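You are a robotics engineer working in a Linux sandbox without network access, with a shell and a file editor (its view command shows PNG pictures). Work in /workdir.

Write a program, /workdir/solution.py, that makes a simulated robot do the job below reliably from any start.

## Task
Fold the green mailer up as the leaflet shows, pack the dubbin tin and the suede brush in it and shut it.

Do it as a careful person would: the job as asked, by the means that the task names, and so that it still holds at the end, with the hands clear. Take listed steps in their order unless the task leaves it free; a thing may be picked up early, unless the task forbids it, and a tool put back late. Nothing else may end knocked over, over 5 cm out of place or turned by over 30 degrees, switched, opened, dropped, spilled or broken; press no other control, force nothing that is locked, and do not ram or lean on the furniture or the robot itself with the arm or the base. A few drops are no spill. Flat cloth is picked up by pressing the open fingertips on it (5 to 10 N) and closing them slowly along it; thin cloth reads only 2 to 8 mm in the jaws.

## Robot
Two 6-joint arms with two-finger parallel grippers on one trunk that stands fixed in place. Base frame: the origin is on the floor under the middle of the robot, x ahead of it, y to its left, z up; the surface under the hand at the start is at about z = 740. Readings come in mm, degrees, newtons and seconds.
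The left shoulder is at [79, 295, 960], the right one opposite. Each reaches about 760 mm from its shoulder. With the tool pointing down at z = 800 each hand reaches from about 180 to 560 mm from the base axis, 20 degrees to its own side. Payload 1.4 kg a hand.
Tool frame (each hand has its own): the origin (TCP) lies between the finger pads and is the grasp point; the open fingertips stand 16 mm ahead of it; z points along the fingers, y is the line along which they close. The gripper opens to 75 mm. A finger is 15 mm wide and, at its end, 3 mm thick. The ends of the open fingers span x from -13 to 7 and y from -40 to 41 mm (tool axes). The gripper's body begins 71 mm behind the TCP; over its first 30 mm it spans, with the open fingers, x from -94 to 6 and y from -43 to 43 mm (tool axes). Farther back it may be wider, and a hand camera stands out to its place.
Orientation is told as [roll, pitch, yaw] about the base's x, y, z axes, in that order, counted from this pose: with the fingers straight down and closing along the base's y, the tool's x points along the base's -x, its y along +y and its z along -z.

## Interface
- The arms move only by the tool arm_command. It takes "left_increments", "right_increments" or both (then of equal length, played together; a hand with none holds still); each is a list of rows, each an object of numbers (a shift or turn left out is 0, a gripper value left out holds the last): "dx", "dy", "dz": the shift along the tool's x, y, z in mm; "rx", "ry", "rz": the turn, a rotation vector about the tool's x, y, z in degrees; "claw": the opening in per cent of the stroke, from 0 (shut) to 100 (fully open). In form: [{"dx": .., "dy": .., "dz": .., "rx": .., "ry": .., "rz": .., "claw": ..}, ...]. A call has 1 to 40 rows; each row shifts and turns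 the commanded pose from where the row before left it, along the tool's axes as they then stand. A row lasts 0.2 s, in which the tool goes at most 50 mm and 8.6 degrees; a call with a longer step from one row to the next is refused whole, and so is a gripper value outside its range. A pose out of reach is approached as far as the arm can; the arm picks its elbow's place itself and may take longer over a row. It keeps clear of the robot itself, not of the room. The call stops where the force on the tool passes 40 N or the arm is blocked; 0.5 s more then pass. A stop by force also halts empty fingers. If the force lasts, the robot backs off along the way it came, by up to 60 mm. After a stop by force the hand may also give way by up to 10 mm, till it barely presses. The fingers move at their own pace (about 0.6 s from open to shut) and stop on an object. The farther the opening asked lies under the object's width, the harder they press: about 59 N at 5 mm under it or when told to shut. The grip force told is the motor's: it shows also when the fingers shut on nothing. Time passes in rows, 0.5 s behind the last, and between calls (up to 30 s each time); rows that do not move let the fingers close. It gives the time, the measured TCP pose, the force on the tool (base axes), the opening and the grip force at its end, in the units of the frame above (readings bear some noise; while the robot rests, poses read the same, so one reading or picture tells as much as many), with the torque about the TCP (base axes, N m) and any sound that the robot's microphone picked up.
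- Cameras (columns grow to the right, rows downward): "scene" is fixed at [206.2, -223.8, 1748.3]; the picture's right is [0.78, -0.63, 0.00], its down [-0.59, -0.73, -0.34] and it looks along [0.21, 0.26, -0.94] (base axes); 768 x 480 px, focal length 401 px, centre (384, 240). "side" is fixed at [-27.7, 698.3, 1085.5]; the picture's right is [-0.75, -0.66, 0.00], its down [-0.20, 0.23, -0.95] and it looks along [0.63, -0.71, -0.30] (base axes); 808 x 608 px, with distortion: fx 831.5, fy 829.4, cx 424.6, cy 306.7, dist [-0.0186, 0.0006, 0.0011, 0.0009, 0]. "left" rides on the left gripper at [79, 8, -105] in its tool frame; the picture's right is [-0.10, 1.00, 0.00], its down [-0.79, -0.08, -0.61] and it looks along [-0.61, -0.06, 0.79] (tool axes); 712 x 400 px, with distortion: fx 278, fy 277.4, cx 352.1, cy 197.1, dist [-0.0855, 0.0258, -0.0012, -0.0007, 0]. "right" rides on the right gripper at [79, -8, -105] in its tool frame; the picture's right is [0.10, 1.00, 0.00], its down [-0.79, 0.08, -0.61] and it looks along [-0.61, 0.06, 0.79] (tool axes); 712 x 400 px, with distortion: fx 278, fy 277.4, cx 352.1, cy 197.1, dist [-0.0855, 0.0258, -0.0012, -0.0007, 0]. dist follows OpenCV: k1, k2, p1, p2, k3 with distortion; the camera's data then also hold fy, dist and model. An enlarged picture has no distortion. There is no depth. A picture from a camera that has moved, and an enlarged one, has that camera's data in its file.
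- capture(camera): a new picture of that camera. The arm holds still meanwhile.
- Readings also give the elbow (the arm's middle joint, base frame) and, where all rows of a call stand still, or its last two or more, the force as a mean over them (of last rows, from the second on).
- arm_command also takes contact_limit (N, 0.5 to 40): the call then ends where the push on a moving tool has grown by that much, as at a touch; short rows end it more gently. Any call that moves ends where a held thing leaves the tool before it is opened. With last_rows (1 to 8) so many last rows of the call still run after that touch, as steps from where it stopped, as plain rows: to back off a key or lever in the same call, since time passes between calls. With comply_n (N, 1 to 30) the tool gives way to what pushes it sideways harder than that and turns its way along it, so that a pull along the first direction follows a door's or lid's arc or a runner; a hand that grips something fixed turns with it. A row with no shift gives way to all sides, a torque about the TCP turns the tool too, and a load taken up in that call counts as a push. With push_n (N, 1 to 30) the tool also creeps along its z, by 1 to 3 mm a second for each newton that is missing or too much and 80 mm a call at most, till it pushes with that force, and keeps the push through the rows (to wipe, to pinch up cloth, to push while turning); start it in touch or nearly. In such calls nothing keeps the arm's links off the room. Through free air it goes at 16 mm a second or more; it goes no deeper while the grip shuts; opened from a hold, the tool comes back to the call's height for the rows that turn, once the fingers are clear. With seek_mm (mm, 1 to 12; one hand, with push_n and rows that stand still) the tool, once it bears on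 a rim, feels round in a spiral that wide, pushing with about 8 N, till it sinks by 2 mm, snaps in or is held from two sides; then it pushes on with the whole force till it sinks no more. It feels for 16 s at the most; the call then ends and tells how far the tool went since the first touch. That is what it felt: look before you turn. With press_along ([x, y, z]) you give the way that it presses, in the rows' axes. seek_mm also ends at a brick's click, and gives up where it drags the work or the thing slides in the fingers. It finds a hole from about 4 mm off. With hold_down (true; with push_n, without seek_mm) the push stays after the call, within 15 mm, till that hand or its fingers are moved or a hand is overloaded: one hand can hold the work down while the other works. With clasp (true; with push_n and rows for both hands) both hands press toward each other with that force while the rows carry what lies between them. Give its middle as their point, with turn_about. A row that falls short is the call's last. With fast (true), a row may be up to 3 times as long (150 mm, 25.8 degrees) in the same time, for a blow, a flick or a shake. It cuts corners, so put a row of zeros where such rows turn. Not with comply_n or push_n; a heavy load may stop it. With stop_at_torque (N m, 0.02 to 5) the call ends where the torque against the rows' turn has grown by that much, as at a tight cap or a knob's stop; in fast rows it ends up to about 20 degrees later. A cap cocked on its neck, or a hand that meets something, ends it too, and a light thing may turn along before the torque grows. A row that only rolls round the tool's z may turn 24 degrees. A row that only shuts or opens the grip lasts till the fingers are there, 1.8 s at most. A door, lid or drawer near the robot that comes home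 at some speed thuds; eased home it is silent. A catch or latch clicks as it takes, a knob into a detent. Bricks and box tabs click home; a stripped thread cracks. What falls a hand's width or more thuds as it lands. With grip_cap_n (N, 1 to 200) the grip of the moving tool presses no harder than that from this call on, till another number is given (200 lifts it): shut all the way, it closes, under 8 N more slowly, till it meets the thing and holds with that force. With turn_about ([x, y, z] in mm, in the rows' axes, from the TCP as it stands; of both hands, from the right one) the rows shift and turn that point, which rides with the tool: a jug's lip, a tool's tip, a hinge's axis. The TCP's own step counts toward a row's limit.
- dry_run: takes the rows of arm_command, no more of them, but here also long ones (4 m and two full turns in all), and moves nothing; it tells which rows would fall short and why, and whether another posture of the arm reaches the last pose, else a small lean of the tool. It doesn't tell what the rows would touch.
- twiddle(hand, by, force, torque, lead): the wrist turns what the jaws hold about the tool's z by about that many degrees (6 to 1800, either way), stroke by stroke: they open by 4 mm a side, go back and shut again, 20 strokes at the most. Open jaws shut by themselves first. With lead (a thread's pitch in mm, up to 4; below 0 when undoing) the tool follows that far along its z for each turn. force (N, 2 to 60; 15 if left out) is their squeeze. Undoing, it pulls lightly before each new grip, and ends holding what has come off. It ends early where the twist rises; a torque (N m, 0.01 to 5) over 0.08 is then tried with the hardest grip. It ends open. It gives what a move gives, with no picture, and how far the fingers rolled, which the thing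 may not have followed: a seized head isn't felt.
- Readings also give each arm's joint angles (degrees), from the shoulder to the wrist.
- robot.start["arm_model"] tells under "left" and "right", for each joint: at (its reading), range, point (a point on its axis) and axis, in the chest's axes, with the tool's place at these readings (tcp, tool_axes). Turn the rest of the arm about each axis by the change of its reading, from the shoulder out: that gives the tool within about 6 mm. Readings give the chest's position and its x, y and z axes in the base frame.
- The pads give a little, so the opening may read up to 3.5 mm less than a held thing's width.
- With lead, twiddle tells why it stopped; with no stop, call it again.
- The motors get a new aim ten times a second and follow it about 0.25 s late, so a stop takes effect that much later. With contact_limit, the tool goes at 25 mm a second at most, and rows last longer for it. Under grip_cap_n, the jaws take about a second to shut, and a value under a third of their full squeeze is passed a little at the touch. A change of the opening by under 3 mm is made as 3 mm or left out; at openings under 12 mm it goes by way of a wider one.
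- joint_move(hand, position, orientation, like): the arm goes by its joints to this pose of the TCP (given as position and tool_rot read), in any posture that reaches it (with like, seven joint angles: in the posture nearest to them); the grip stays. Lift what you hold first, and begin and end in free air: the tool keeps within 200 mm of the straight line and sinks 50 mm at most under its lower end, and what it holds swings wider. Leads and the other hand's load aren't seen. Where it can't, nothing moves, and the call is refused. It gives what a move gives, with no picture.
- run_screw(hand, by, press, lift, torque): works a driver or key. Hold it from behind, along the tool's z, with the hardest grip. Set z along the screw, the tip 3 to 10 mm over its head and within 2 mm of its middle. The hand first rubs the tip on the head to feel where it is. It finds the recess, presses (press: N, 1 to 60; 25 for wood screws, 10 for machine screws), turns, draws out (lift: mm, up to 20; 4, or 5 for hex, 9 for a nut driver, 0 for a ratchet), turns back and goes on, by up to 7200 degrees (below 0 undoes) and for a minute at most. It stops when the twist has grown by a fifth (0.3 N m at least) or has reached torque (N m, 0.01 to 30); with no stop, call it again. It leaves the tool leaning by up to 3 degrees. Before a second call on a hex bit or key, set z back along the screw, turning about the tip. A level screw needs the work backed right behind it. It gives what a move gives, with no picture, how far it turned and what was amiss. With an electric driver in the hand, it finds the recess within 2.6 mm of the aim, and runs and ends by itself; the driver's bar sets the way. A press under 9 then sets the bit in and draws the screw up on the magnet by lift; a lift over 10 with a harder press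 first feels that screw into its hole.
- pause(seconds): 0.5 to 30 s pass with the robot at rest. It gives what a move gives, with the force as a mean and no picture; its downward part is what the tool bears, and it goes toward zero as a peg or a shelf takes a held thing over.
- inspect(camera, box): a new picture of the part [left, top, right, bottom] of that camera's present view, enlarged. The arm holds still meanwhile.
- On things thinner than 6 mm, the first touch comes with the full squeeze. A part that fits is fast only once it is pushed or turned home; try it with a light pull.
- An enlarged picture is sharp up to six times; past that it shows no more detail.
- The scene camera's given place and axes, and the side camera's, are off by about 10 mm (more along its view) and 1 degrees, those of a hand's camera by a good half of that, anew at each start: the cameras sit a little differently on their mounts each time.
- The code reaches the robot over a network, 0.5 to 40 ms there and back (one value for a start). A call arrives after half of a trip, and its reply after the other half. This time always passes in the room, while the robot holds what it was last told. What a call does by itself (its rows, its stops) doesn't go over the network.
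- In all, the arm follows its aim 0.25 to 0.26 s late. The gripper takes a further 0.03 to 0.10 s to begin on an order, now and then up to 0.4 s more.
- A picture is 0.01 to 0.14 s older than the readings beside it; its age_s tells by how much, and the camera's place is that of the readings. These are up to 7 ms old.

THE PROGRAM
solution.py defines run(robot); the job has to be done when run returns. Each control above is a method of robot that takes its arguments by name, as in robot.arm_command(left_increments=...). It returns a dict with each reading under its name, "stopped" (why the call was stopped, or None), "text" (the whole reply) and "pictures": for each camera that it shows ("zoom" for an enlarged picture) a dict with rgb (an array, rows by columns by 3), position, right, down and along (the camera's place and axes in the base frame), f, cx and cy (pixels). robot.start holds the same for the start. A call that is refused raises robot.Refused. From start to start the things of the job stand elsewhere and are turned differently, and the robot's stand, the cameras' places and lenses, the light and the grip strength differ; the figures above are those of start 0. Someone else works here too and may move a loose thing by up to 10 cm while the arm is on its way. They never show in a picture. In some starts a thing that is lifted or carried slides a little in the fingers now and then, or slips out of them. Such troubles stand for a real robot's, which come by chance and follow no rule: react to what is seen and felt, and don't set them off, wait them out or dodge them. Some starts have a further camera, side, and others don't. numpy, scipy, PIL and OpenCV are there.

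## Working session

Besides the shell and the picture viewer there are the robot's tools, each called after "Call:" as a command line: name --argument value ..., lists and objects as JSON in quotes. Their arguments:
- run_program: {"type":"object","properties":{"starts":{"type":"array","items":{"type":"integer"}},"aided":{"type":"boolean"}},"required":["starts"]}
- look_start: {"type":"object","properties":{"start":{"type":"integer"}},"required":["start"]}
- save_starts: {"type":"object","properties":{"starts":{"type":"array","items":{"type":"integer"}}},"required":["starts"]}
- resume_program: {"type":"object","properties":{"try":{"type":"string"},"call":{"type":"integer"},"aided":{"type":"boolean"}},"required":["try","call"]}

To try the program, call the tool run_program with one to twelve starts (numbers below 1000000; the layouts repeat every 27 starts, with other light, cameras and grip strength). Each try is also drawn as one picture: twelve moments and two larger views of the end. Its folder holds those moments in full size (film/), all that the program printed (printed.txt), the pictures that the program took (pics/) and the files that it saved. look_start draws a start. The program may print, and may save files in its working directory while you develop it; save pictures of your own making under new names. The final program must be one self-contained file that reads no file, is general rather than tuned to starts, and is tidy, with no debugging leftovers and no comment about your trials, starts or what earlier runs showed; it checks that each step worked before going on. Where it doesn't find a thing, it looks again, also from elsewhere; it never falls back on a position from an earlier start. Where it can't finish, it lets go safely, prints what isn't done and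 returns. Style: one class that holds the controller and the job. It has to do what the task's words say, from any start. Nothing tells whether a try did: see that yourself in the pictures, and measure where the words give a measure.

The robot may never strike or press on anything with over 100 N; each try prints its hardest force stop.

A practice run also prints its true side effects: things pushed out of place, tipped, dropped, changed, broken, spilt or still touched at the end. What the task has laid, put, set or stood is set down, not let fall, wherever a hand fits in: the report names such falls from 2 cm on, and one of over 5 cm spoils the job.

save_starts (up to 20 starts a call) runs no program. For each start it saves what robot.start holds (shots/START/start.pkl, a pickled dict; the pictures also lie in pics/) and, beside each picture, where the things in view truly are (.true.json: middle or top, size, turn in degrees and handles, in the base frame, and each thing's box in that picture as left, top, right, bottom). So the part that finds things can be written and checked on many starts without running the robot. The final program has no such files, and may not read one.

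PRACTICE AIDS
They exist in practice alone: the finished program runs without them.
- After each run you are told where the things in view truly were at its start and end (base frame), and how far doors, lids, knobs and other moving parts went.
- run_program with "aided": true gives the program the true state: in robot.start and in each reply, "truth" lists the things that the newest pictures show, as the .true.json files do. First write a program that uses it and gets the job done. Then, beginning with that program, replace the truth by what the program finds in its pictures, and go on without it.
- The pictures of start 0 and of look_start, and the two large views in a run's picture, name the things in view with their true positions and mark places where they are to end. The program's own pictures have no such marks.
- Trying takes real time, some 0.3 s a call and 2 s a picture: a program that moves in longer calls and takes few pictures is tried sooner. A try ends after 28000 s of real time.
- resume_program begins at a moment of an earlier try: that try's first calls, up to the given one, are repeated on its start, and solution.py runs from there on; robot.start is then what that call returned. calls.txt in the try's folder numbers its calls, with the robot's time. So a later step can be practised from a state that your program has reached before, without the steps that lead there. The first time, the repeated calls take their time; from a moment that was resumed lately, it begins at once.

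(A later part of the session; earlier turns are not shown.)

Call:
run_program --starts '[113,114,112,126,134,125,128,135,133,41,67,51]' --aided true

```text
start 113: the program ran to its end; ended at 988 s after 528 calls; force stops 0; side effects: none; picture: runs/102_start113/film.png
truly, at the start (base frame, mm): green mailer middle [386.0, -54.0, 741.0], turned -80.0 degrees; dubbin tin middle [326.0, 242.0, 750.0], turned -58.0 degrees; green mailer inside top [390.0, -54.0, 743.0], turned -80.0 degrees; suede brush middle [597.0, -214.0, 752.0], turned 134.0 degrees; boot stud middle [458.0, -600.0, 870.0], turned -90.0 degrees; worn stud middle [502.0, -600.0, 866.0], turned -90.0 degrees; green mailer left inner wall middle [356.0, 111.0, 741.0], turned to 0.0 degrees (shut 90.0, open 0.0); green mailer left wall top middle [361.0, 84.0, 741.0], turned to 0.0 degrees (shut 90.0, open 0.0); green mailer left outer wall middle [366.0, 57.0, 741.0], turned to -0.0 degrees (shut 90.0, open 0.0); green mailer left front ear middle [291.0, 38.0, 741.0], turned to -0.0 degrees (shut 90.0, open 0.0); scrap tray middle [410.0, -465.0, 752.0], turned -90.0 degrees; green mailer left back ear middle [442.0, 66.0, 741.0], turned to 0.0 degrees (shut 90.0, open 0.0); green mailer front wall middle [310.0, -68.0, 741.0], turned to 0.0 degrees (shut 90.0, open 0.0); green mailer left lid wing middle [522.0, 67.0, 741.0], turned to 0.0 degrees (shut 90.0, open 0.0); green mailer back wall middle [463.0, -40.0, 741.0], turned to -0.0 degrees (shut 90.0, open 0.0); green mailer lid middle [538.0, -26.0, 741.0], turned to -0.0 degrees (shut 90.0, open 0.0)
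truly, at the end (base frame, mm): green mailer middle [444.0, -17.0, 741.0], turned -92.0 degrees; dubbin tin middle [299.0, 300.0, 750.0], turned -57.0 degrees; green mailer inside top [448.0, -17.0, 743.0], turned -92.0 degrees; suede brush middle [646.0, -249.0, 752.0], turned -177.0 degrees; scrap tray middle [410.0, -465.0, 752.0], turned -90.0 degrees; boot stud middle [458.0, -600.0, 870.0], turned -90.0 degrees; worn stud middle [502.0, -600.0, 866.0], turned -90.0 degrees; green mailer right inner wall middle [440.0, -185.0, 742.0], turned to -0.0 degrees (shut 90.0, open 0.0); green mailer right wall top middle [441.0, -158.0, 742.0], turned to 0.5 degrees (shut 90.0, open 0.0); green mailer left inner wall middle [449.0, 151.0, 742.0], turned to 0.0 degrees (shut 90.0, open 0.0); green mailer right front ear middle [409.0, -101.0, 767.0], turned to 91.8 degrees (shut 90.0, open 0.0); green mailer right outer wall middle [441.0, -130.0, 742.0], turned to 0.1 degrees (shut 90.0, open 0.0); green mailer right lid wing middle [522.0, -114.0, 840.0], turned to -0.0 degrees (shut 90.0, open 0.0); green mailer left wall top middle [448.0, 124.0, 742.0], turned to -0.0 degrees (shut 90.0, open 0.0); green mailer left front ear middle [369.0, 77.0, 762.0], turned to -70.7 degrees (shut 90.0, open 0.0); green mailer right back ear middle [478.0, -104.0, 769.0], turned to 88.9 degrees (shut 90.0, open 0.0)
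truly, parts that move: green mailer left inner wall turns from 90 (shut) to 0 (open) degrees: 0 at the start, 0 to 0 on the way, 0 at the end; green mailer left wall top turns from 90 (shut) to 0 (open) degrees: 0 at the start, 0 to 0 on the way, -0 at the end; green mailer left outer wall turns from 90 (shut) to 0 (open) degrees: -0 at the start, -0 to 3.2 on the way, 0 at the end; green mailer left front ear turns from 90 (shut) to 0 (open) degrees: -0 at the start, -124.9 to -0 on the way, -70.7 at the end; green mailer left back ear turns from 90 (shut) to 0 (open) degrees: 0 at the start, -27.3 to 143.3 on the way, 83.8 at the end; green mailer front wall turns from 90 (shut) to 0 (open) degrees: 0 at the start, 0 to 157.2 on the way, 83.4 at the end; green mailer left lid wing turns from 90 (shut) to 0 (open) degrees: 0 at the start, 0 to 0 on the way, 0 at the end; green mailer back wall turns from 90 (shut) to 0 (open) degrees: -0 at the start, -0.4 to 147.6 on the way, 77.2 at the end

start 114: the program ran to its end; ended at 1559 s after 926 calls; force stops 0; side effects: none; picture: runs/102_start114/film.png
truly, at the start (base frame, mm): green mailer middle [378.0, -49.0, 741.0], turned -82.0 degrees; dubbin tin middle [581.0, 160.0, 750.0], turned 137.0 degrees; green mailer inside top [382.0, -48.0, 743.0], turned -82.0 degrees; suede brush middle [308.0, -274.0, 752.0], turned 98.0 degrees; green mailer right outer wall middle [394.0, -161.0, 741.0], turned to -0.0 degrees (shut 90.0, open 0.0); green mailer right front ear middle [317.0, -167.0, 741.0], turned to -0.0 degrees (shut 90.0, open 0.0); green mailer right wall top middle [398.0, -189.0, 741.0], turned to 0.0 degrees (shut 90.0, open 0.0); green mailer right inner wall middle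 [401.0, -216.0, 741.0], turned to 0.0 degrees (shut 90.0, open 0.0); green mailer right back ear middle [469.0, -145.0, 741.0], turned to 0.0 degrees (shut 90.0, open 0.0); green mailer front wall middle [301.0, -60.0, 741.0], turned to 0.0 degrees (shut 90.0, open 0.0); green mailer back wall middle [456.0, -38.0, 741.0], turned to -0.0 degrees (shut 90.0, open 0.0); green mailer right lid wing middle [546.0, -121.0, 741.0], turned to 0.0 degrees (shut 90.0, open 0.0); green mailer lid middle [531.0, -28.0, 741.0], turned to -0.0 degrees (shut 90.0, open 0.0); green mailer left front ear middle [287.0, 47.0, 741.0], turned to -0.0 degrees (shut 90.0, open 0.0); green mailer left outer wall middle [363.0, 63.0, 741.0], turned to -0.0 degrees (shut 90.0, open 0.0); green mailer left back ear middle [439.0, 69.0, 741.0], turned to 0.0 degrees (shut 90.0, open 0.0)
truly, at the end (base frame, mm): green mailer middle [436.0, -9.0, 741.0], turned 4.0 degrees; dubbin tin middle [409.0, 2.0, 753.0], turned -114.0 degrees; green mailer inside top [436.0, -5.0, 743.0], turned 4.0 degrees; suede brush middle [469.0, -3.0, 755.0], turned -86.0 degrees; scrap tray middle [360.0, -465.0, 752.0], turned -90.0 degrees; boot stud middle [408.0, -600.0, 870.0], turned -90.0 degrees; worn stud middle [452.0, -600.0, 866.0], turned -90.0 degrees; green mailer left back ear middle [338.0, 59.0, 765.0], turned to -69.8 degrees (shut 90.0, open 0.0); green mailer left front ear middle [353.0, -46.0, 765.0], turned to 89.4 degrees (shut 90.0, open 0.0); green mailer front wall middle [440.0, -62.0, 766.0], turned to 89.5 degrees (shut 90.0, open 0.0); green mailer tuck flap middle [440.0, -59.0, 765.0], turned to 87.9 degrees (shut 90.0, open 0.0); green mailer left wall top middle [351.0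, -15.0, 791.0], turned to 80.5 degrees (shut 90.0, open 0.0); green mailer back wall middle [432.0, 44.0, 766.0], turned to 91.1 degrees (shut 90.0, open 0.0); green mailer left outer wall middle [348.0, -15.0, 766.0], turned to 89.4 degrees (shut 90.0, open 0.0); green mailer left lid wing middle [363.0, -14.0, 771.0], turned to 102.5 degrees (shut 90.0, open 0.0); green mailer left inner wall middle [355.0, -15.0, 768.0], turned to 98.6 degrees (shut 90.0, open 0.0)
truly, parts that move: green mailer right outer wall turns from 90 (shut) to 0 (open) degrees: -0 at the start, -0.2 to 90.8 on the way, 89.5 at the end; green mailer right front ear turns from 90 (shut) to 0 (open) degrees: -0 at the start, -63.4 to 162.2 on the way, 89.5 at the end; green mailer right wall top turns from 90 (shut) to 0 (open) degrees: 0 at the start, 0 to 89.9 on the way, 78.7 at the end; green mailer right inner wall turns from 90 (shut) to 0 (open) degrees: 0 at the start, 0 to 111.3 on the way, 100.3 at the end; green mailer right back ear turns from 90 (shut) to 0 (open) degrees: 0 at the start, -29.1 to 133.5 on the way, 89.5 at the end; green mailer front wall turns from 90 (shut) to 0 (open) degrees: 0 at the start, 0 to 156 on the way, 89.5 at the end; green mailer back wall turns from 90 (shut) to 0 (open) degrees: -0 at the start, -0.5 to 148.5 on the way, 91.1 at the end; green mailer right lid wing turns from 90 (shut) to 0 (open) degrees: 0 at the start, -0.1 to 172 on the way, 88.7 at the end

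start 112: the program ran to its end; ended at 1673 s after 956 calls; force stops 1, the hardest at 40 N; side effects: none; picture: runs/102_start112/film.png
truly, at the start (base frame, mm): green mailer middle [490.0, 136.0, 741.0], turned 170.0 degrees; dubbin tin middle [405.0, 355.0, 750.0], turned -71.0 degrees; green mailer inside top [489.0, 132.0, 743.0], turned 170.0 degrees; suede brush middle [610.0, -246.0, 752.0], turned 65.0 degrees; boot stud middle [508.0, -500.0, 870.0], turned -90.0 degrees; green mailer right inner wall middle [324.0, 164.0, 741.0], turned to 0.0 degrees (shut 90.0, open 0.0); green mailer right wall top middle [351.0, 160.0, 741.0], turned to 0.0 degrees (shut 90.0, open 0.0); green mailer right outer wall middle [378.0, 155.0, 741.0], turned to -0.0 degrees (shut 90.0, open 0.0); green mailer right front ear middle [396.0, 230.0, 741.0], turned to -0.0 degrees (shut 90.0, open 0.0); green mailer right back ear middle [370.0, 79.0, 741.0], turned to 0.0 degrees (shut 90.0, open 0.0); scrap tray middle [460.0, -365.0, 752.0], turned -90.0 degrees; worn stud middle [552.0, -500.0, 866.0], turned -90.0 degrees; green mailer right lid wing middle [370.0, -2.0, 741.0], turned to 0.0 degrees (shut 90.0, open 0.0); green mailer front wall middle [503.0, 213.0, 741.0], turned to 0.0 degrees (shut 90.0, open 0.0); green mailer back wall middle [477.0, 59.0, 741.0], turned to -0.0 degrees (shut 90.0, open 0.0); green mailer lid middle [464.0, -16.0, 741.0], turned to -0.0 degrees (shut 90.0, open 0.0)
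truly, at the end (base frame, mm): green mailer middle [442.0, -2.0, 741.0], turned 0.0 degrees; dubbin tin middle [405.0, -1.0, 753.0], turned -7.0 degrees; green mailer inside top [442.0, 2.0, 743.0], turned 0.0 degrees; suede brush middle [471.0, 1.0, 755.0], turned 90.0 degrees; boot stud middle [508.0, -500.0, 870.0], turned -90.0 degrees; scrap tray middle [460.0, -365.0, 752.0], turned -90.0 degrees; worn stud middle [552.0, -500.0, 866.0], turned -90.0 degrees; green mailer back wall middle [443.0, 51.0, 766.0], turned to 91.1 degrees (shut 90.0, open 0.0); green mailer front wall middle [442.0, -56.0, 766.0], turned to 89.5 degrees (shut 90.0, open 0.0); green mailer left back ear middle [357.0, 28.0, 764.0], turned to 89.5 degrees (shut 90.0, open 0.0); green mailer left front ear middle [357.0, -33.0, 765.0], turned to 89.5 degrees (shut 90.0, open 0.0); green mailer tuck flap middle [442.0, -53.0, 765.0], turned to 87.9 degrees (shut 90.0, open 0.0); green mailer left wall top middle [357.0, -2.0, 791.0], turned to 79.6 degrees (shut 90.0, open 0.0); green mailer left lid wing middle [369.0, -2.0, 771.0], turned to 102.3 degrees (shut 90.0, open 0.0); green mailer left outer wall middle [354.0, -2.0, 766.0], turned to 89.5 degrees (shut 90.0, open 0.0); green mailer left inner wall middle [361.0, -2.0, 768.0], turned to 99.4 degrees (shut 90.0, open 0.0)
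truly, parts that move: green mailer right inner wall turns from 90 (shut) to 0 (open) degrees: 0 at the start, 0 to 111.5 on the way, 99.6 at the end; green mailer right wall top turns from 90 (shut) to 0 (open) degrees: 0 at the start, 0 to 90.8 on the way, 79.4 at the end; green mailer right outer wall turns from 90 (shut) to 0 (open) degrees: -0 at the start, -0 to 90.7 on the way, 89.5 at the end; green mailer right front ear turns from 90 (shut) to 0 (open) degrees: -0 at the start, -58 to 158.7 on the way, 89.5 at the end; green mailer right back ear turns from 90 (shut) to 0 (open) degrees: 0 at the start, -27.9 to 143.3 on the way, 89.5 at the end; green mailer right lid wing turns from 90 (shut) to 0 (open) degrees: 0 at the start, -1.2 to 172 on the way, 88.7 at the end; green mailer front wall turns from 90 (shut) to 0 (open) degrees: 0 at the start, 0 to 154.3 on the way, 89.5 at the end; green mailer back wall turns from 90 (shut) to 0 (open) degrees: -0 at the start, -0.6 to 146.4 on the way, 91.1 at the end

start 126: the program ran to its end; ended at 494 s after 289 calls; force stops 0; side effects: none; picture: runs/102_start126/film.png
truly, at the start (base frame, mm): green mailer middle [408.0, 117.0, 741.0], turned 176.0 degrees; dubbin tin middle [359.0, 303.0, 750.0], turned 141.0 degrees; green mailer inside top [407.0, 113.0, 743.0], turned 176.0 degrees; suede brush middle [345.0, -264.0, 752.0], turned 162.0 degrees; green mailer right lid wing middle [303.0, -32.0, 741.0], turned to 0.0 degrees (shut 90.0, open 0.0); green mailer right front ear middle [305.0, 201.0, 741.0], turned to -0.0 degrees (shut 90.0, open 0.0); green mailer front wall middle [413.0, 195.0, 741.0], turned to 0.0 degrees (shut 90.0, open 0.0); green mailer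 right back ear middle [295.0, 48.0, 741.0], turned to 0.0 degrees (shut 90.0, open 0.0); green mailer right outer wall middle [295.0, 125.0, 741.0], turned to -0.0 degrees (shut 90.0, open 0.0); green mailer right wall top middle [267.0, 127.0, 741.0], turned to 0.0 degrees (shut 90.0, open 0.0); green mailer lid middle [398.0, -37.0, 741.0], turned to -0.0 degrees (shut 90.0, open 0.0); green mailer tuck flap middle [393.0, -109.0, 741.0], turned to -0.0 degrees (shut 90.0, open 0.0); green mailer right inner wall middle [240.0, 128.0, 741.0], turned to 0.0 degrees (shut 90.0, open 0.0); green mailer back wall middle [403.0, 39.0, 741.0], turned to -0.0 degrees (shut 90.0, open 0.0); green mailer left front ear middle [520.0, 187.0, 741.0], turned to -0.0 degrees (shut 90.0, open 0.0); green mailer left lid wing middle [492.0, -44.0, 741.0], turned to 0.0 degrees (shut 90.0, open 0.0)
truly, at the end (base frame, mm): green mailer middle [484.0, 9.0, 741.0], turned -72.0 degrees; dubbin tin middle [362.0, 323.0, 750.0], turned 67.0 degrees; green mailer inside top [487.0, 10.0, 743.0], turned -72.0 degrees; suede brush middle [294.0, -335.0, 752.0], turned 105.0 degrees; scrap tray middle [360.0, -465.0, 752.0], turned -90.0 degrees; boot stud middle [408.0, -600.0, 870.0], turned -90.0 degrees; worn stud middle [452.0, -600.0, 866.0], turned -90.0 degrees; green mailer left inner wall middle [433.0, 169.0, 742.0], turned to -0.0 degrees (shut 90.0, open 0.0); green mailer left wall top middle [441.0, 143.0, 742.0], turned to -0.1 degrees (shut 90.0, open 0.0); green mailer left lid wing middle [531.0, 123.0, 840.0], turned to -1.2 degrees (shut 90.0, open 0.0); green mailer right front ear middle [444.0, -105.0, 766.0], turned to -59.2 degrees (shut 90.0, open 0.0);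 green mailer left front ear middle [391.0, 90.0, 765.0], turned to -29.4 degrees (shut 90.0, open 0.0); green mailer left outer wall middle [449.0, 116.0, 742.0], turned to 0.4 degrees (shut 90.0, open 0.0); green mailer left back ear middle [510.0, 130.0, 764.0], turned to -12.0 degrees (shut 90.0, open 0.0); green mailer right inner wall middle [534.0, -152.0, 742.0], turned to -0.0 degrees (shut 90.0, open 0.0); green mailer right wall top middle [526.0, -126.0, 742.0], turned to -0.0 degrees (shut 90.0, open 0.0)
truly, parts that move: green mailer right lid wing turns from 90 (shut) to 0 (open) degrees: 0 at the start, 0 to 0 on the way, 0 at the end; green mailer right front ear turns from 90 (shut) to 0 (open) degrees: -0 at the start, -126.9 to -0 on the way, -59.2 at the end; green mailer front wall turns from 90 (shut) to 0 (open) degrees: 0 at the start, 0 to 157.5 on the way, 93.5 at the end; green mailer right back ear turns from 90 (shut) to 0 (open) degrees: 0 at the start, -27.9 to 0 on the way, -12 at the end; green mailer right outer wall turns from 90 (shut) to 0 (open) degrees: -0 at the start, -0 to 3.4 on the way, 0 at the end; green mailer right wall top turns from 90 (shut) to 0 (open) degrees: 0 at the start, 0 to 0 on the way, -0 at the end; green mailer lid turns from 90 (shut) to 0 (open) degrees: -0 at the start, -38.2 to 46.8 on the way, -11 at the end; green mailer tuck flap turns from 90 (shut) to 0 (open) degrees: -0 at the start, -16.8 to 7.1 on the way, 0.8 at the end

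start 134: the program ran to its end; ended at 1619 s after 934 calls; force stops 1, the hardest at 40 N; side effects: none; picture: runs/102_start134/film.png
truly, at the start (base frame, mm): green mailer middle [428.0, 93.0, 741.0], turned -41.0 degrees; dubbin tin middle [424.0, 408.0, 750.0], turned 121.0 degrees; green mailer inside top [430.0, 96.0, 743.0], turned -41.0 degrees; suede brush middle [330.0, -187.0, 752.0], turned 165.0 degrees; green mailer front wall middle [377.0, 34.0, 741.0], turned to 0.0 degrees (shut 90.0, open 0.0); green mailer left front ear middle [296.0, 106.0, 741.0], turned to -0.0 degrees (shut 90.0, open 0.0); green mailer right front ear middle [459.0, -36.0, 741.0], turned to -0.0 degrees (shut 90.0, open 0.0); green mailer left outer wall middle [343.0, 167.0, 741.0], turned to -0.0 degrees (shut 90.0, open 0.0); green mailer left wall top middle [322.0, 185.0, 741.0], turned to 0.0 degrees (shut 90.0, open 0.0); green mailer right outer wall middle [513.0, 19.0, 741.0], turned to -0.0 degrees (shut 90.0, open 0.0); green mailer left inner wall middle [301.0, 203.0, 741.0], turned to 0.0 degrees (shut 90.0, open 0.0); green mailer right wall top middle [534.0, 0.0, 741.0], turned to 0.0 degrees (shut 90.0, open 0.0); green mailer right inner wall middle [554.0, -18.0, 741.0], turned to 0.0 degrees (shut 90.0, open 0.0); green mailer back wall middle [479.0, 152.0, 741.0], turned to -0.0 degrees (shut 90.0, open 0.0); green mailer left back ear middle [397.0, 222.0, 741.0], turned to 0.0 degrees (shut 90.0, open 0.0); green mailer right back ear middle [559.0, 80.0, 741.0], turned to 0.0 degrees (shut 90.0, open 0.0)
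truly, at the end (base frame, mm): green mailer middle [446.0, -8.0, 741.0], turned 1.0 degrees; dubbin tin middle [410.0, 6.0, 753.0], turned -166.0 degrees; green mailer inside top [445.0, -4.0, 743.0], turned 1.0 degrees; suede brush middle [476.0, -4.0, 755.0], turned -89.0 degrees; boot stud middle [458.0, -500.0, 870.0], turned -90.0 degrees; worn stud middle [502.0, -500.0, 866.0], turned -90.0 degrees; scrap tray middle [410.0, -365.0, 752.0], turned -90.0 degrees; green mailer left front ear middle [361.0, -40.0, 765.0], turned to 89.5 degrees (shut 90.0, open 0.0); green mailer front wall middle [447.0, -62.0, 766.0], turned to 89.4 degrees (shut 90.0, open 0.0); green mailer tuck flap middle [447.0, -58.0, 765.0], turned to 88.0 degrees (shut 90.0, open 0.0); green mailer back wall middle [444.0, 45.0, 766.0], turned to 91.1 degrees (shut 90.0, open 0.0); green mailer left wall top middle [360.0, -10.0, 791.0], turned to 80.8 degrees (shut 90.0, open 0.0); green mailer left back ear middle [360.0, 20.0, 764.0], turned to 89.5 degrees (shut 90.0, open 0.0); green mailer left outer wall middle [357.0, -10.0, 766.0], turned to 89.5 degrees (shut 90.0, open 0.0); green mailer left lid wing middle [372.0, -9.0, 771.0], turned to 101.8 degrees (shut 90.0, open 0.0); green mailer left inner wall middle [364.0, -10.0, 768.0], turned to 98.2 degrees (shut 90.0, open 0.0)
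truly, parts that move: green mailer front wall turns from 90 (shut) to 0 (open) degrees: 0 at the start, 0 to 157 on the way, 89.4 at the end; green mailer left front ear turns from 90 (shut) to 0 (open) degrees: -0 at the start, -66.6 to 165.8 on the way, 89.5 at the end; green mailer right front ear turns from 90 (shut) to 0 (open) degrees: -0 at the start, -66.6 to 154.3 on the way, 89.5 at the end; green mailer left outer wall turns from 90 (shut) to 0 (open) degrees: -0 at the start, -0 to 90.8 on the way, 89.5 at the end; green mailer left wall top turns from 90 (shut) to 0 (open) degrees: 0 at the start, 0 to 98.8 on the way, 80.8 at the end; green mailer right outer wall turns from 90 (shut) to 0 (open) degrees: -0 at the start, -0 to 90.6 on the way, 89.5 at the end; green mailer left inner wall turns from 90 (shut) to 0 (open) degrees: 0 at the start, 0 to 106.9 on the way, 98.2 at the end; green mailer right wall top turns from 90 (shut) to 0 (open) degrees: 0 at the start, -0.2 to 89.5 on the way, 79.2 at the end

start 125: the program ran to its end; ended at 1413 s after 796 calls; force stops 0; side effects: none; picture: runs/102_start125/film.png
truly, at the start (base frame, mm): green mailer middle [461.0, 112.0, 741.0], turned -84.0 degrees; dubbin tin middle [424.0, 363.0, 750.0], turned 48.0 degrees; green mailer inside top [465.0, 112.0, 743.0], turned -84.0 degrees; suede brush middle [735.0, -163.0, 752.0], turned 153.0 degrees; boot stud middle [558.0, -550.0, 870.0], turned -90.0 degrees; scrap tray middle [510.0, -415.0, 752.0], turned -90.0 degrees; worn stud middle [602.0, -550.0, 866.0], turned -90.0 degrees; green mailer left inner wall middle [444.0, 279.0, 741.0], turned to 0.0 degrees (shut 90.0, open 0.0); green mailer left wall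 top middle [447.0, 252.0, 741.0], turned to 0.0 degrees (shut 90.0, open 0.0); green mailer left front ear middle [374.0, 212.0, 741.0], turned to -0.0 degrees (shut 90.0, open 0.0); green mailer left outer wall middle [450.0, 225.0, 741.0], turned to -0.0 degrees (shut 90.0, open 0.0)
truly, at the end (base frame, mm): green mailer middle [457.0, 21.0, 741.0], turned -88.0 degrees; dubbin tin middle [583.0, 390.0, 750.0], turned 56.0 degrees; green mailer inside top [461.0, 21.0, 743.0], turned -88.0 degrees; suede brush middle [642.0, -257.0, 752.0], turned 153.0 degrees; scrap tray middle [510.0, -415.0, 752.0], turned -90.0 degrees; boot stud middle [558.0, -550.0, 870.0], turned -90.0 degrees; green mailer left inner wall middle [450.0, 189.0, 742.0], turned to 0.0 degrees (shut 90.0, open 0.0); worn stud middle [602.0, -550.0, 866.0], turned -90.0 degrees; green mailer left wall top middle [451.0, 162.0, 742.0], turned to -0.0 degrees (shut 90.0, open 0.0); green mailer left lid wing middle [526.0, 119.0, 842.0], turned to 0.0 degrees (shut 90.0, open 0.0); green mailer left front ear middle [424.0, 104.0, 764.0], turned to 92.2 degrees (shut 90.0, open 0.0); green mailer left outer wall middle [453.0, 134.0, 742.0], turned to 0.4 degrees (shut 90.0, open 0.0); green mailer right wall top middle [462.0, -97.0, 784.0], turned to 45.0 degrees (shut 90.0, open 0.0); green mailer left back ear middle [507.0, 131.0, 765.0], turned to 6.3 degrees (shut 90.0, open 0.0); green mailer right inner wall middle [461.0, -73.0, 793.0], turned to 67.3 degrees (shut 90.0, open 0.0); green mailer right outer wall middle [462.0, -82.0, 761.0], turned to 52.1 degrees (shut 90.0, open 0.0)
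truly, parts that move: green mailer left inner wall turns from 90 (shut) to 0 (open) degrees: 0 at the start, 0 to 0 on the way, 0 at the end; green mailer left wall top turns from 90 (shut) to 0 (open) degrees: 0 at the start, 0 to 0 on the way, -0 at the end; green mailer left front ear turns from 90 (shut) to 0 (open) degrees: -0 at the start, -62.5 to 157.6 on the way, 92.2 at the end; green mailer left outer wall turns from 90 (shut) to 0 (open) degrees: -0 at the start, -0.1 to 3 on the way, 0.4 at the end; green mailer right inner wall turns from 90 (shut) to 0 (open) degrees: 0 at the start, 0 to 113.9 on the way, 67.3 at the end; green mailer left back ear turns from 90 (shut) to 0 (open) degrees: 0 at the start, -26.4 to 6.3 on the way, 6.3 at the end; green mailer front wall turns from 90 (shut) to 0 (open) degrees: 0 at the start, 0 to 155.7 on the way, 90.6 at the end; green mailer left lid wing turns from 90 (shut) to 0 (open) degrees: 0 at the start, 0 to 0 on the way, 0 at the end

start 128: the program ran to its end; ended at 1437 s after 768 calls; force stops 0; side effects: none; picture: runs/102_start128/film.png
truly, at the start (base frame, mm): green mailer middle [483.0, 78.0, 741.0], turned -71.0 degrees; dubbin tin middle [496.0, 295.0, 750.0], turned -64.0 degrees; green mailer inside top [487.0, 80.0, 743.0], turned -71.0 degrees; suede brush middle [718.0, -239.0, 752.0], turned -62.0 degrees; boot stud middle [558.0, -600.0, 870.0], turned -90.0 degrees; scrap tray middle [510.0, -465.0, 752.0], turned -90.0 degrees; worn stud middle [602.0, -600.0, 866.0], turned -90.0 degrees; green mailer left inner wall middle [429.0, 237.0, 741.0], turned to 0.0 degrees (shut 90.0, open 0.0); green mailer left wall top middle [438.0, 212.0, 741.0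], turned to 0.0 degrees (shut 90.0, open 0.0)
truly, at the end (base frame, mm): green mailer middle [433.0, -13.0, 741.0], turned -93.0 degrees; dubbin tin middle [674.0, 334.0, 750.0], turned -63.0 degrees; green mailer inside top [437.0, -13.0, 743.0], turned -93.0 degrees; suede brush middle [636.0, -314.0, 752.0], turned 0.0 degrees; scrap tray middle [510.0, -465.0, 752.0], turned -90.0 degrees; boot stud middle [558.0, -600.0, 870.0], turned -90.0 degrees; green mailer left inner wall middle [442.0, 152.0, 755.0], turned to 12.1 degrees (shut 90.0, open 0.0); worn stud middle [602.0, -600.0, 866.0], turned -90.0 degrees; green mailer right wall top middle [428.0, -98.0, 791.0], turned to 80.2 degrees (shut 90.0, open 0.0); green mailer right front ear middle [397.0, -96.0, 765.0], turned to 89.4 degrees (shut 90.0, open 0.0); green mailer right outer wall middle [428.0, -101.0, 766.0], turned to 89.5 degrees (shut 90.0, open 0.0); green mailer left wall top middle [440.0, 128.0, 743.0], turned to 16.2 degrees (shut 90.0, open 0.0); green mailer left front ear middle [362.0, 83.0, 764.0], turned to -72.3 degrees (shut 90.0, open 0.0); green mailer right inner wall middle [429.0, -94.0, 768.0], turned to 98.9 degrees (shut 90.0, open 0.0); green mailer right back ear middle [496.0, -124.0, 760.0], turned to -9.8 degrees (shut 90.0, open 0.0); green mailer right lid wing middle [540.0, -113.0, 825.0], turned to -1.1 degrees (shut 90.0, open 0.0)
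truly, parts that move: green mailer left inner wall turns from 90 (shut) to 0 (open) degrees: 0 at the start, 0 to 27.9 on the way, 12.1 at the end; green mailer left wall top turns from 90 (shut) to 0 (open) degrees: 0 at the start, 0 to 34.7 on the way, 16.2 at the end; green mailer right front ear turns from 90 (shut) to 0 (open) degrees: -0 at the start, -72.2 to 159.1 on the way, 89.4 at the end; green mailer left front ear turns from 90 (shut) to 0 (open) degrees: -0 at the start, -129.2 to 0.2 on the way, -72.3 at the end; green mailer left outer wall turns from 90 (shut) to 0 (open) degrees: -0 at the start, -0.1 to 5 on the way, 0 at the end; green mailer left back ear turns from 90 (shut) to 0 (open) degrees: 0 at the start, -26.7 to 146.8 on the way, 85.9 at the end; green mailer left lid wing turns from 90 (shut) to 0 (open) degrees: 0 at the start, 0 to 0 on the way, 0 at the end; green mailer front wall turns from 90 (shut) to 0 (open) degrees: 0 at the start, 0 to 158.7 on the way, 88.2 at the end

start 135: the program ran to its end; ended at 1709 s after 988 calls; force stops 0; side effects: none; picture: runs/102_start135/film.png
truly, at the start (base frame, mm): green mailer middle [410.0, 142.0, 741.0], turned -117.0 degrees; dubbin tin middle [665.0, 304.0, 750.0], turned 159.0 degrees; green mailer inside top [414.0, 140.0, 743.0], turned -117.0 degrees; suede brush middle [561.0, -125.0, 752.0], turned 64.0 degrees; boot stud middle [508.0, -500.0, 870.0], turned -90.0 degrees; worn stud middle [552.0, -500.0, 866.0], turned -90.0 degrees; scrap tray middle [460.0, -365.0, 752.0], turned -90.0 degrees; green mailer front wall middle [341.0, 178.0, 741.0], turned to 0.0 degrees (shut 90.0, open 0.0); green mailer right front ear middle [293.0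, 81.0, 741.0], turned to -0.0 degrees (shut 90.0, open 0.0); green mailer left front ear middle [392.0, 273.0, 741.0], turned to -0.0 degrees (shut 90.0, open 0.0); green mailer right outer wall middle [359.0, 42.0, 741.0], turned to -0.0 degrees (shut 90.0, open 0.0); green mailer right wall top middle [346.0, 17.0, 741.0], turned to 0.0 degrees (shut 90.0, open 0.0); green mailer right inner wall middle [334.0, -8.0, 741.0], turned to 0.0 degrees (shut 90.0, open 0.0); green mailer left outer wall middle [462.0, 243.0, 741.0], turned to -0.0 degrees (shut 90.0, open 0.0); green mailer back wall middle [480.0, 106.0, 741.0], turned to -0.0 degrees (shut 90.0, open 0.0); green mailer left wall top middle [475.0, 267.0, 741.0], turned to 0.0 degrees (shut 90.0, open 0.0)
truly, at the end (base frame, mm): green mailer middle [432.0, 11.0, 741.0], turned 8.0 degrees; dubbin tin middle [406.0, 15.0, 753.0], turned -102.0 degrees; green mailer inside top [432.0, 15.0, 743.0], turned 8.0 degrees; suede brush middle [460.0, 17.0, 755.0], turned 90.0 degrees; boot stud middle [508.0, -500.0, 870.0], turned -90.0 degrees; scrap tray middle [460.0, -365.0, 752.0], turned -90.0 degrees; worn stud middle [552.0, -500.0, 866.0], turned -90.0 degrees; green mailer back wall middle [425.0, 64.0, 766.0], turned to 91.1 degrees (shut 90.0, open 0.0); green mailer left front ear middle [352.0, -31.0, 765.0], turned to 89.5 degrees (shut 90.0, open 0.0); green mailer left back ear middle [344.0, 29.0, 764.0], turned to 89.5 degrees (shut 90.0, open 0.0); green mailer front wall middle [440.0, -42.0, 766.0], turned to 89.5 degrees (shut 90.0, open 0.0); green mailer tuck flap middle [439.0, -39.0, 765.0], turned to 87.9 degrees (shut 90.0, open 0.0); green mailer left wall top middle [348.0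, 0.0, 791.0], turned to 79.6 degrees (shut 90.0, open 0.0); green mailer lid middle [432.0, 12.0, 788.0], turned to 91.5 degrees (shut 90.0, open 0.0); green mailer left outer wall middle [345.0, -1.0, 766.0], turned to 89.5 degrees (shut 90.0, open 0.0); green mailer left inner wall middle [352.0, 0.0, 768.0], turned to 99.4 degrees (shut 90.0, open 0.0)
truly, parts that move: green mailer front wall turns from 90 (shut) to 0 (open) degrees: 0 at the start, 0 to 156.6 on the way, 89.5 at the end; green mailer right front ear turns from 90 (shut) to 0 (open) degrees: -0 at the start, -127.6 to -0 on the way, -74.2 at the end; green mailer left front ear turns from 90 (shut) to 0 (open) degrees: -0 at the start, -65.6 to 167 on the way, 89.5 at the end; green mailer right outer wall turns from 90 (shut) to 0 (open) degrees: -0 at the start, -0.1 to 90.5 on the way, 89.5 at the end; green mailer right wall top turns from 90 (shut) to 0 (open) degrees: 0 at the start, -0.4 to 98.4 on the way, 80.1 at the end; green mailer right inner wall turns from 90 (shut) to 0 (open) degrees: 0 at the start, -0.2 to 110.2 on the way, 99 at the end; green mailer left outer wall turns from 90 (shut) to 0 (open) degrees: -0 at the start, -0 to 90.6 on the way, 89.5 at the end; green mailer back wall turns from 90 (shut) to 0 (open) degrees: -0 at the start, -0.7 to 153.4 on the way, 91.1 at the end

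start 133: the program ran to its end; ended at 1748 s after 1020 calls; force stops 0; side effects: none; picture: runs/102_start133/film.png
truly, at the start (base frame, mm): green mailer middle [389.0, -166.0, 741.0], turned -31.0 degrees; dubbin tin middle [628.0, 278.0, 750.0], turned -144.0 degrees; green mailer inside top [391.0, -162.0, 743.0], turned -31.0 degrees; suede brush middle [340.0, -330.0, 752.0], turned -101.0 degrees; green mailer front wall middle [349.0, -232.0, 741.0], turned to 0.0 degrees (shut 90.0, open 0.0); green mailer left back ear middle [337.0, -44.0, 741.0], turned to 0.0 degrees (shut 90.0, open 0.0); green mailer left front ear middle [257.0, -175.0, 741.0], turned to -0.0 degrees (shut 90.0, open 0.0); green mailer left inner wall middle [245.0, -79.0, 741.0], turned to -0.0 degrees (shut 90.0, open 0.0); green mailer left lid wing middle [389.0, 17.0, 741.0], turned to 0.0 degrees (shut 90.0, open 0.0); green mailer left wall top middle [269.0, -93.0, 741.0], turned to -0.0 degrees (shut 90.0, open 0.0); green mailer left outer wall middle [293.0, -107.0, 741.0], turned to -0.0 degrees (shut 90.0, open 0.0); green mailer right front ear middle [442.0, -287.0, 741.0], turned to -0.0 degrees (shut 90.0, open 0.0); green mailer right outer wall middle [486.0, -224.0, 741.0], turned to -0.0 degrees (shut 90.0, open 0.0); green mailer back wall middle [430.0, -99.0, 741.0], turned to -0.0 degrees (shut 90.0, open 0.0); green mailer lid middle [469.0, -33.0, 741.0], turned to -0.0 degrees (shut 90.0, open 0.0); green mailer right wall top middle [510.0, -238.0, 741.0], turned to 0.0 degrees (shut 90.0, open 0.0)
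truly, at the end (base frame, mm): green mailer middle [438.0, -13.0, 741.0], turned 1.0 degrees; dubbin tin middle [400.0, 0.0, 753.0], turned -58.0 degrees; green mailer inside top [437.0, -9.0, 743.0], turned 1.0 degrees; suede brush middle [466.0, -10.0, 755.0], turned -94.0 degrees; scrap tray middle [410.0, -465.0, 752.0], turned -90.0 degrees; boot stud middle [458.0, -600.0, 870.0], turned -90.0 degrees; worn stud middle [502.0, -600.0, 866.0], turned -90.0 degrees; green mailer left front ear middle [353.0, -45.0, 765.0], turned to 89.5 degrees (shut 90.0, open 0.0); green mailer front wall middle [439.0, -66.0, 766.0], turned to 89.5 degrees (shut 90.0, open 0.0); green mailer tuck flap middle [439.0, -63.0, 765.0], turned to 87.9 degrees (shut 90.0, open 0.0); green mailer back wall middle [436.0, 40.0, 766.0], turned to 91.1 degrees (shut 90.0, open 0.0); green mailer left wall top middle [352.0, -15.0, 791.0], turned to 81.0 degrees (shut 90.0, open 0.0); green mailer left back ear middle [352.0, 15.0, 764.0], turned to 89.5 degrees (shut 90.0, open 0.0); green mailer left outer wall middle [349.0, -15.0, 766.0], turned to 89.5 degrees (shut 90.0, open 0.0); green mailer left lid wing middle [364.0, -14.0, 771.0], turned to 102.0 degrees (shut 90.0, open 0.0); green mailer left inner wall middle [356.0, -15.0, 768.0], turned to 98.0 degrees (shut 90.0, open 0.0)
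truly, parts that move: green mailer front wall turns from 90 (shut) to 0 (open) degrees: 0 at the start, 0 to 157.9 on the way, 89.5 at the end; green mailer left back ear turns from 90 (shut) to 0 (open) degrees: 0 at the start, -27.8 to 143.8 on the way, 89.5 at the end; green mailer left front ear turns from 90 (shut) to 0 (open) degrees: -0 at the start, -69.8 to 161 on the way, 89.5 at the end; green mailer left inner wall turns from 90 (shut) to 0 (open) degrees: -0 at the start, -0 to 106.6 on the way, 98 at the end; green mailer left lid wing turns from 90 (shut) to 0 (open) degrees: 0 at the start, 0 to 172 on the way, 102 at the end; green mailer left wall top turns from 90 (shut) to 0 (open) degrees: -0 at the start, -0 to 99.3 on the way, 81 at the end; green mailer left outer wall turns from 90 (shut) to 0 (open) degrees: -0 at the start, -0 to 90.7 on the way, 89.5 at the end; green mailer right front ear turns from 90 (shut) to 0 (open) degrees: -0 at the start, -69.8 to 167 on the way, 89.5 at the end

start 41: the program ran to its end; ended at 1515 s after 838 calls; force stops 1, the hardest at 40 N; side effects: none; picture: runs/102_start41/film.png
truly, at the start (base frame, mm): green mailer middle [458.0, -176.0, 741.0], turned 146.0 degrees; dubbin tin middle [502.0, 88.0, 750.0], turned -32.0 degrees; green mailer inside top [455.0, -180.0, 743.0], turned 146.0 degrees; suede brush middle [588.0, -410.0, 752.0], turned -96.0 degrees; green mailer tuck flap middle [331.0, -365.0, 741.0], turned to -0.0 degrees (shut 90.0, open 0.0); green mailer lid middle [371.0, -305.0, 741.0], turned to -0.0 degrees (shut 90.0, open 0.0); green mailer right lid wing middle [292.0, -253.0, 741.0], turned to 0.0 degrees (shut 90.0, open 0.0); green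 mailer back wall middle [414.0, -241.0, 741.0], turned to -0.0 degrees (shut 90.0, open 0.0); green mailer right back ear middle [325.0, -180.0, 741.0], turned to 0.0 degrees (shut 90.0, open 0.0); green mailer left lid wing middle [449.0, -358.0, 741.0], turned to 0.0 degrees (shut 90.0, open 0.0); green mailer left back ear middle [505.0, -300.0, 741.0], turned to 0.0 degrees (shut 90.0, open 0.0); green mailer right outer wall middle [364.0, -113.0, 741.0], turned to -0.0 degrees (shut 90.0, open 0.0); green mailer right wall top middle [341.0, -98.0, 741.0], turned to 0.0 degrees (shut 90.0, open 0.0); green mailer right inner wall middle [318.0, -83.0, 741.0], turned to 0.0 degrees (shut 90.0, open 0.0); green mailer left outer wall middle [551.0, -240.0, 741.0], turned to -0.0 degrees (shut 90.0, open 0.0); green mailer left wall top middle [575.0, -255.0, 741.0], turned to 0.0 degrees (shut 90.0, open 0.0)
truly, at the end (base frame, mm): green mailer middle [446.0, -50.0, 741.0], turned -92.0 degrees; dubbin tin middle [599.0, 189.0, 750.0], turned -16.0 degrees; green mailer inside top [450.0, -50.0, 743.0], turned -92.0 degrees; suede brush middle [617.0, -449.0, 752.0], turned -16.0 degrees; scrap tray middle [460.0, -565.0, 752.0], turned -90.0 degrees; green mailer right lid wing middle [499.0, -146.0, 844.0], turned to 0.0 degrees (shut 90.0, open 0.0); green mailer right wall top middle [444.0, -135.0, 791.0], turned to 80.5 degrees (shut 90.0, open 0.0); green mailer right front ear middle [414.0, -134.0, 764.0], turned to 89.5 degrees (shut 90.0, open 0.0); green mailer right outer wall middle [443.0, -138.0, 766.0], turned to 89.5 degrees (shut 90.0, open 0.0); green mailer right inner wall middle [444.0, -131.0, 768.0], turned to 98.6 degrees (shut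 90.0, open 0.0); green mailer right back ear middle [474.0, -136.0, 765.0], turned to 89.5 degrees (shut 90.0, open 0.0); boot stud middle [508.0, -700.0, 870.0], turned -90.0 degrees; green mailer left inner wall middle [451.0, 102.0, 769.0], turned to 12.0 degrees (shut 90.0, open 0.0); worn stud middle [552.0, -700.0, 866.0], turned -90.0 degrees; green mailer tuck flap middle [505.0, -52.0, 915.0], turned to -1.8 degrees (shut 90.0, open 0.0); green mailer left wall top middle [451.0, 90.0, 745.0], turned to 51.9 degrees (shut 90.0, open 0.0)
truly, parts that move: green mailer tuck flap turns from 90 (shut) to 0 (open) degrees: -0 at the start, -16.2 to 10.7 on the way, -1.8 at the end; green mailer lid turns from 90 (shut) to 0 (open) degrees: -0 at the start, -36.1 to 47.9 on the way, -2.2 at the end; green mailer right lid wing turns from 90 (shut) to 0 (open) degrees: 0 at the start, 0 to 0 on the way, 0 at the end; green mailer back wall turns from 90 (shut) to 0 (open) degrees: -0 at the start, -0.5 to 146.8 on the way, 89.9 at the end; green mailer right back ear turns from 90 (shut) to 0 (open) degrees: 0 at the start, -25 to 144.2 on the way, 89.5 at the end; green mailer left lid wing turns from 90 (shut) to 0 (open) degrees: 0 at the start, -0.8 to 0 on the way, -0.7 at the end; green mailer left back ear turns from 90 (shut) to 0 (open) degrees: 0 at the start, -25 to 2.8 on the way, 1.9 at the end; green mailer right outer wall turns from 90 (shut) to 0 (open) degrees: -0 at the start, -1.6 to 91.2 on the way, 89.5 at the end

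start 67: the program ran to its end; ended at 1335 s after 790 calls; force stops 0; side effects: none; picture: runs/102_start67/film.png
truly, at the start (base frame, mm): green mailer middle [435.0, 10.0, 741.0], turned -22.0 degrees; dubbin tin middle [471.0, 350.0, 750.0], turned 112.0 degrees; green mailer inside top [436.0, 14.0, 743.0], turned -22.0 degrees; suede brush middle [552.0, -140.0, 752.0], turned 55.0 degrees; boot stud middle [508.0, -500.0, 870.0], turned -90.0 degrees; scrap tray middle [460.0, -365.0, 752.0], turned -90.0 degrees; worn stud middle [552.0, -500.0, 866.0], turned -90.0 degrees; green mailer left lid wing middle [406.0, 190.0, 741.0], turned to 0.0 degrees (shut 90.0, open 0.0); green mailer left back ear middle [364.0, 122.0, 741.0], turned to 0.0 degrees (shut 90.0, open 0.0); green mailer tuck flap middle [521.0, 221.0, 741.0], turned to -0.0 degrees (shut 90.0, open 0.0); green mailer front wall middle [405.0, -62.0, 741.0], turned to 0.0 degrees (shut 90.0, open 0.0)
truly, at the end (base frame, mm): green mailer middle [456.0, 0.0, 741.0], turned 1.0 degrees; dubbin tin middle [423.0, 10.0, 753.0], turned -163.0 degrees; green mailer inside top [456.0, 4.0, 743.0], turned 1.0 degrees; suede brush middle [489.0, 3.0, 755.0], turned 90.0 degrees; boot stud middle [508.0, -500.0, 870.0], turned -90.0 degrees; scrap tray middle [460.0, -365.0, 752.0], turned -90.0 degrees; worn stud middle [552.0, -500.0, 866.0], turned -90.0 degrees; green mailer left front ear middle [371.0, -33.0, 765.0], turned to 89.5 degrees (shut 90.0, open 0.0); green mailer back wall middle [455.0, 53.0, 766.0], turned to 91.1 degrees (shut 90.0, open 0.0); green mailer front wall middle [457.0, -54.0, 766.0], turned to 89.4 degrees (shut 90.0, open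 0.0); green mailer left back ear middle [370.0, 28.0, 764.0], turned to 89.5 degrees (shut 90.0, open 0.0); green mailer tuck flap middle [457.0, -51.0, 765.0], turned to 88.0 degrees (shut 90.0, open 0.0); green mailer left wall top middle [371.0, -2.0, 791.0], turned to 80.2 degrees (shut 90.0, open 0.0); green mailer left outer wall middle [367.0, -2.0, 766.0], turned to 89.5 degrees (shut 90.0, open 0.0); green mailer left lid wing middle [382.0, -2.0, 771.0], turned to 101.7 degrees (shut 90.0, open 0.0); green mailer left inner wall middle [374.0, -2.0, 768.0], turned to 98.8 degrees (shut 90.0, open 0.0)
truly, parts that move: green mailer left lid wing turns from 90 (shut) to 0 (open) degrees: 0 at the start, 0 to 172 on the way, 101.7 at the end; green mailer left back ear turns from 90 (shut) to 0 (open) degrees: 0 at the start, -28 to 140.1 on the way, 89.5 at the end; green mailer tuck flap turns from 90 (shut) to 0 (open) degrees: -0 at the start, -12.6 to 118.6 on the way, 88 at the end; green mailer front wall turns from 90 (shut) to 0 (open) degrees: 0 at the start, 0 to 153.3 on the way, 89.4 at the end; green mailer right front ear turns from 90 (shut) to 0 (open) degrees: -0 at the start, -54.3 to 154.4 on the way, 89.5 at the end; green mailer left front ear turns from 90 (shut) to 0 (open) degrees: -0 at the start, -54.3 to 161.3 on the way, 89.5 at the end; green mailer lid turns from 90 (shut) to 0 (open) degrees: -0 at the start, -32 to 91.5 on the way, 91.5 at the end; green mailer left inner wall turns from 90 (shut) to 0 (open) degrees: -0 at the start, -0 to 107.7 on the way, 98.8 at the end

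start 51: the program ran to its end; ended at 1000 s after 558 calls; force stops 0; side effects: none; picture: runs/102_start51/film.png
truly, at the start (base frame, mm): green mailer middle [382.0, -162.0, 741.0], turned -75.0 degrees; dubbin tin middle [288.0, 195.0, 750.0], turned -170.0 degrees; green mailer inside top [386.0, -161.0, 743.0], turned -75.0 degrees; suede brush middle [364.0, -394.0, 752.0], turned -99.0 degrees; green mailer left inner wall middle [338.0, 0.0, 741.0], turned to 0.0 degrees (shut 90.0, open 0.0); green mailer left wall top middle [345.0, -27.0, 741.0], turned to 0.0 degrees (shut 90.0, open 0.0); green mailer left front ear middle [280.0, -78.0, 741.0], turned to -0.0 degrees (shut 90.0, open 0.0); green mailer left outer wall middle [353.0, -53.0, 741.0], turned to -0.0 degrees (shut 90.0, open 0.0); green mailer left back ear middle [428.0, -38.0, 741.0], turned to 0.0 degrees (shut 90.0, open 0.0); green mailer right front ear middle [337.0, -287.0, 741.0], turned to -0.0 degrees (shut 90.0, open 0.0); green mailer front wall middle [307.0, -183.0, 741.0], turned to 0.0 degrees (shut 90.0, open 0.0); green mailer right outer wall middle [412.0, -272.0, 741.0], turned to -0.0 degrees (shut 90.0, open 0.0); green mailer right wall top middle [419.0, -298.0, 741.0], turned to 0.0 degrees (shut 90.0, open 0.0); green mailer right inner wall middle [426.0, -325.0, 741.0], turned to 0.0 degrees (shut 90.0, open 0.0); green mailer left lid wing middle [508.0, -30.0, 741.0], turned to 0.0 degrees (shut 90.0, open 0.0); green mailer back wall middle [458.0, -142.0, 741.0], turned to -0.0 degrees (shut 90.0, open 0.0)
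truly, at the end (base frame, mm): green mailer middle [449.0, -49.0, 741.0], turned -92.0 degrees; dubbin tin middle [538.0, 232.0, 750.0], turned -95.0 degrees; green mailer inside top [453.0, -49.0, 743.0], turned -92.0 degrees; suede brush middle [265.0, -487.0, 752.0], turned -105.0 degrees; scrap tray middle [360.0, -565.0, 752.0], turned -90.0 degrees; green mailer right inner wall middle [444.0, -217.0, 742.0], turned to 0.0 degrees (shut 90.0, open 0.0); boot stud middle [408.0, -700.0, 870.0], turned -90.0 degrees; green mailer right wall top middle [444.0, -189.0, 742.0], turned to -0.0 degrees (shut 90.0, open 0.0); worn stud middle [452.0, -700.0, 866.0], turned -90.0 degrees; green mailer right front ear middle [415.0, -131.0, 766.0], turned to 93.3 degrees (shut 90.0, open 0.0); green mailer right outer wall middle [445.0, -162.0, 742.0], turned to 0.0 degrees (shut 90.0, open 0.0); green mailer right lid wing middle [524.0, -146.0, 841.0], turned to 0.0 degrees (shut 90.0, open 0.0); green mailer right back ear middle [482.0, -138.0, 769.0], turned to 82.2 degrees (shut 90.0, open 0.0); green mailer left inner wall middle [455.0, 119.0, 742.0], turned to 0.0 degrees (shut 90.0, open 0.0); green mailer left wall top middle [454.0, 92.0, 742.0], turned to -0.0 degrees (shut 90.0, open 0.0); green mailer left front ear middle [376.0, 47.0, 763.0], turned to -67.7 degrees (shut 90.0, open 0.0)
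truly, parts that move: green mailer left inner wall turns from 90 (shut) to 0 (open) degrees: 0 at the start, 0 to 0 on the way, 0 at the end; green mailer left wall top turns from 90 (shut) to 0 (open) degrees: 0 at the start, 0 to 0 on the way, -0 at the end; green mailer left front ear turns from 90 (shut) to 0 (open) degrees: -0 at the start, -132.9 to 0.1 on the way, -67.7 at the end; green mailer left outer wall turns from 90 (shut) to 0 (open) degrees: -0 at the start, -0 to 3.5 on the way, 0 at the end; green mailer left back ear turns from 90 (shut) to 0 (open) degrees: 0 at the start, -28.8 to 153.5 on the way, 90.1 at the end; green mailer right front ear turns from 90 (shut) to 0 (open) degrees: -0 at the start, -65.2 to 160.5 on the way, 93.3 at the end; green mailer front wall turns from 90 (shut) to 0 (open) degrees: 0 at the start, 0 to 156.5 on the way, 86.7 at the end; green mailer right outer wall turns from 90 (shut) to 0 (open) degrees: -0 at the start, -0 to 3.5 on the way, 0 at the end
```

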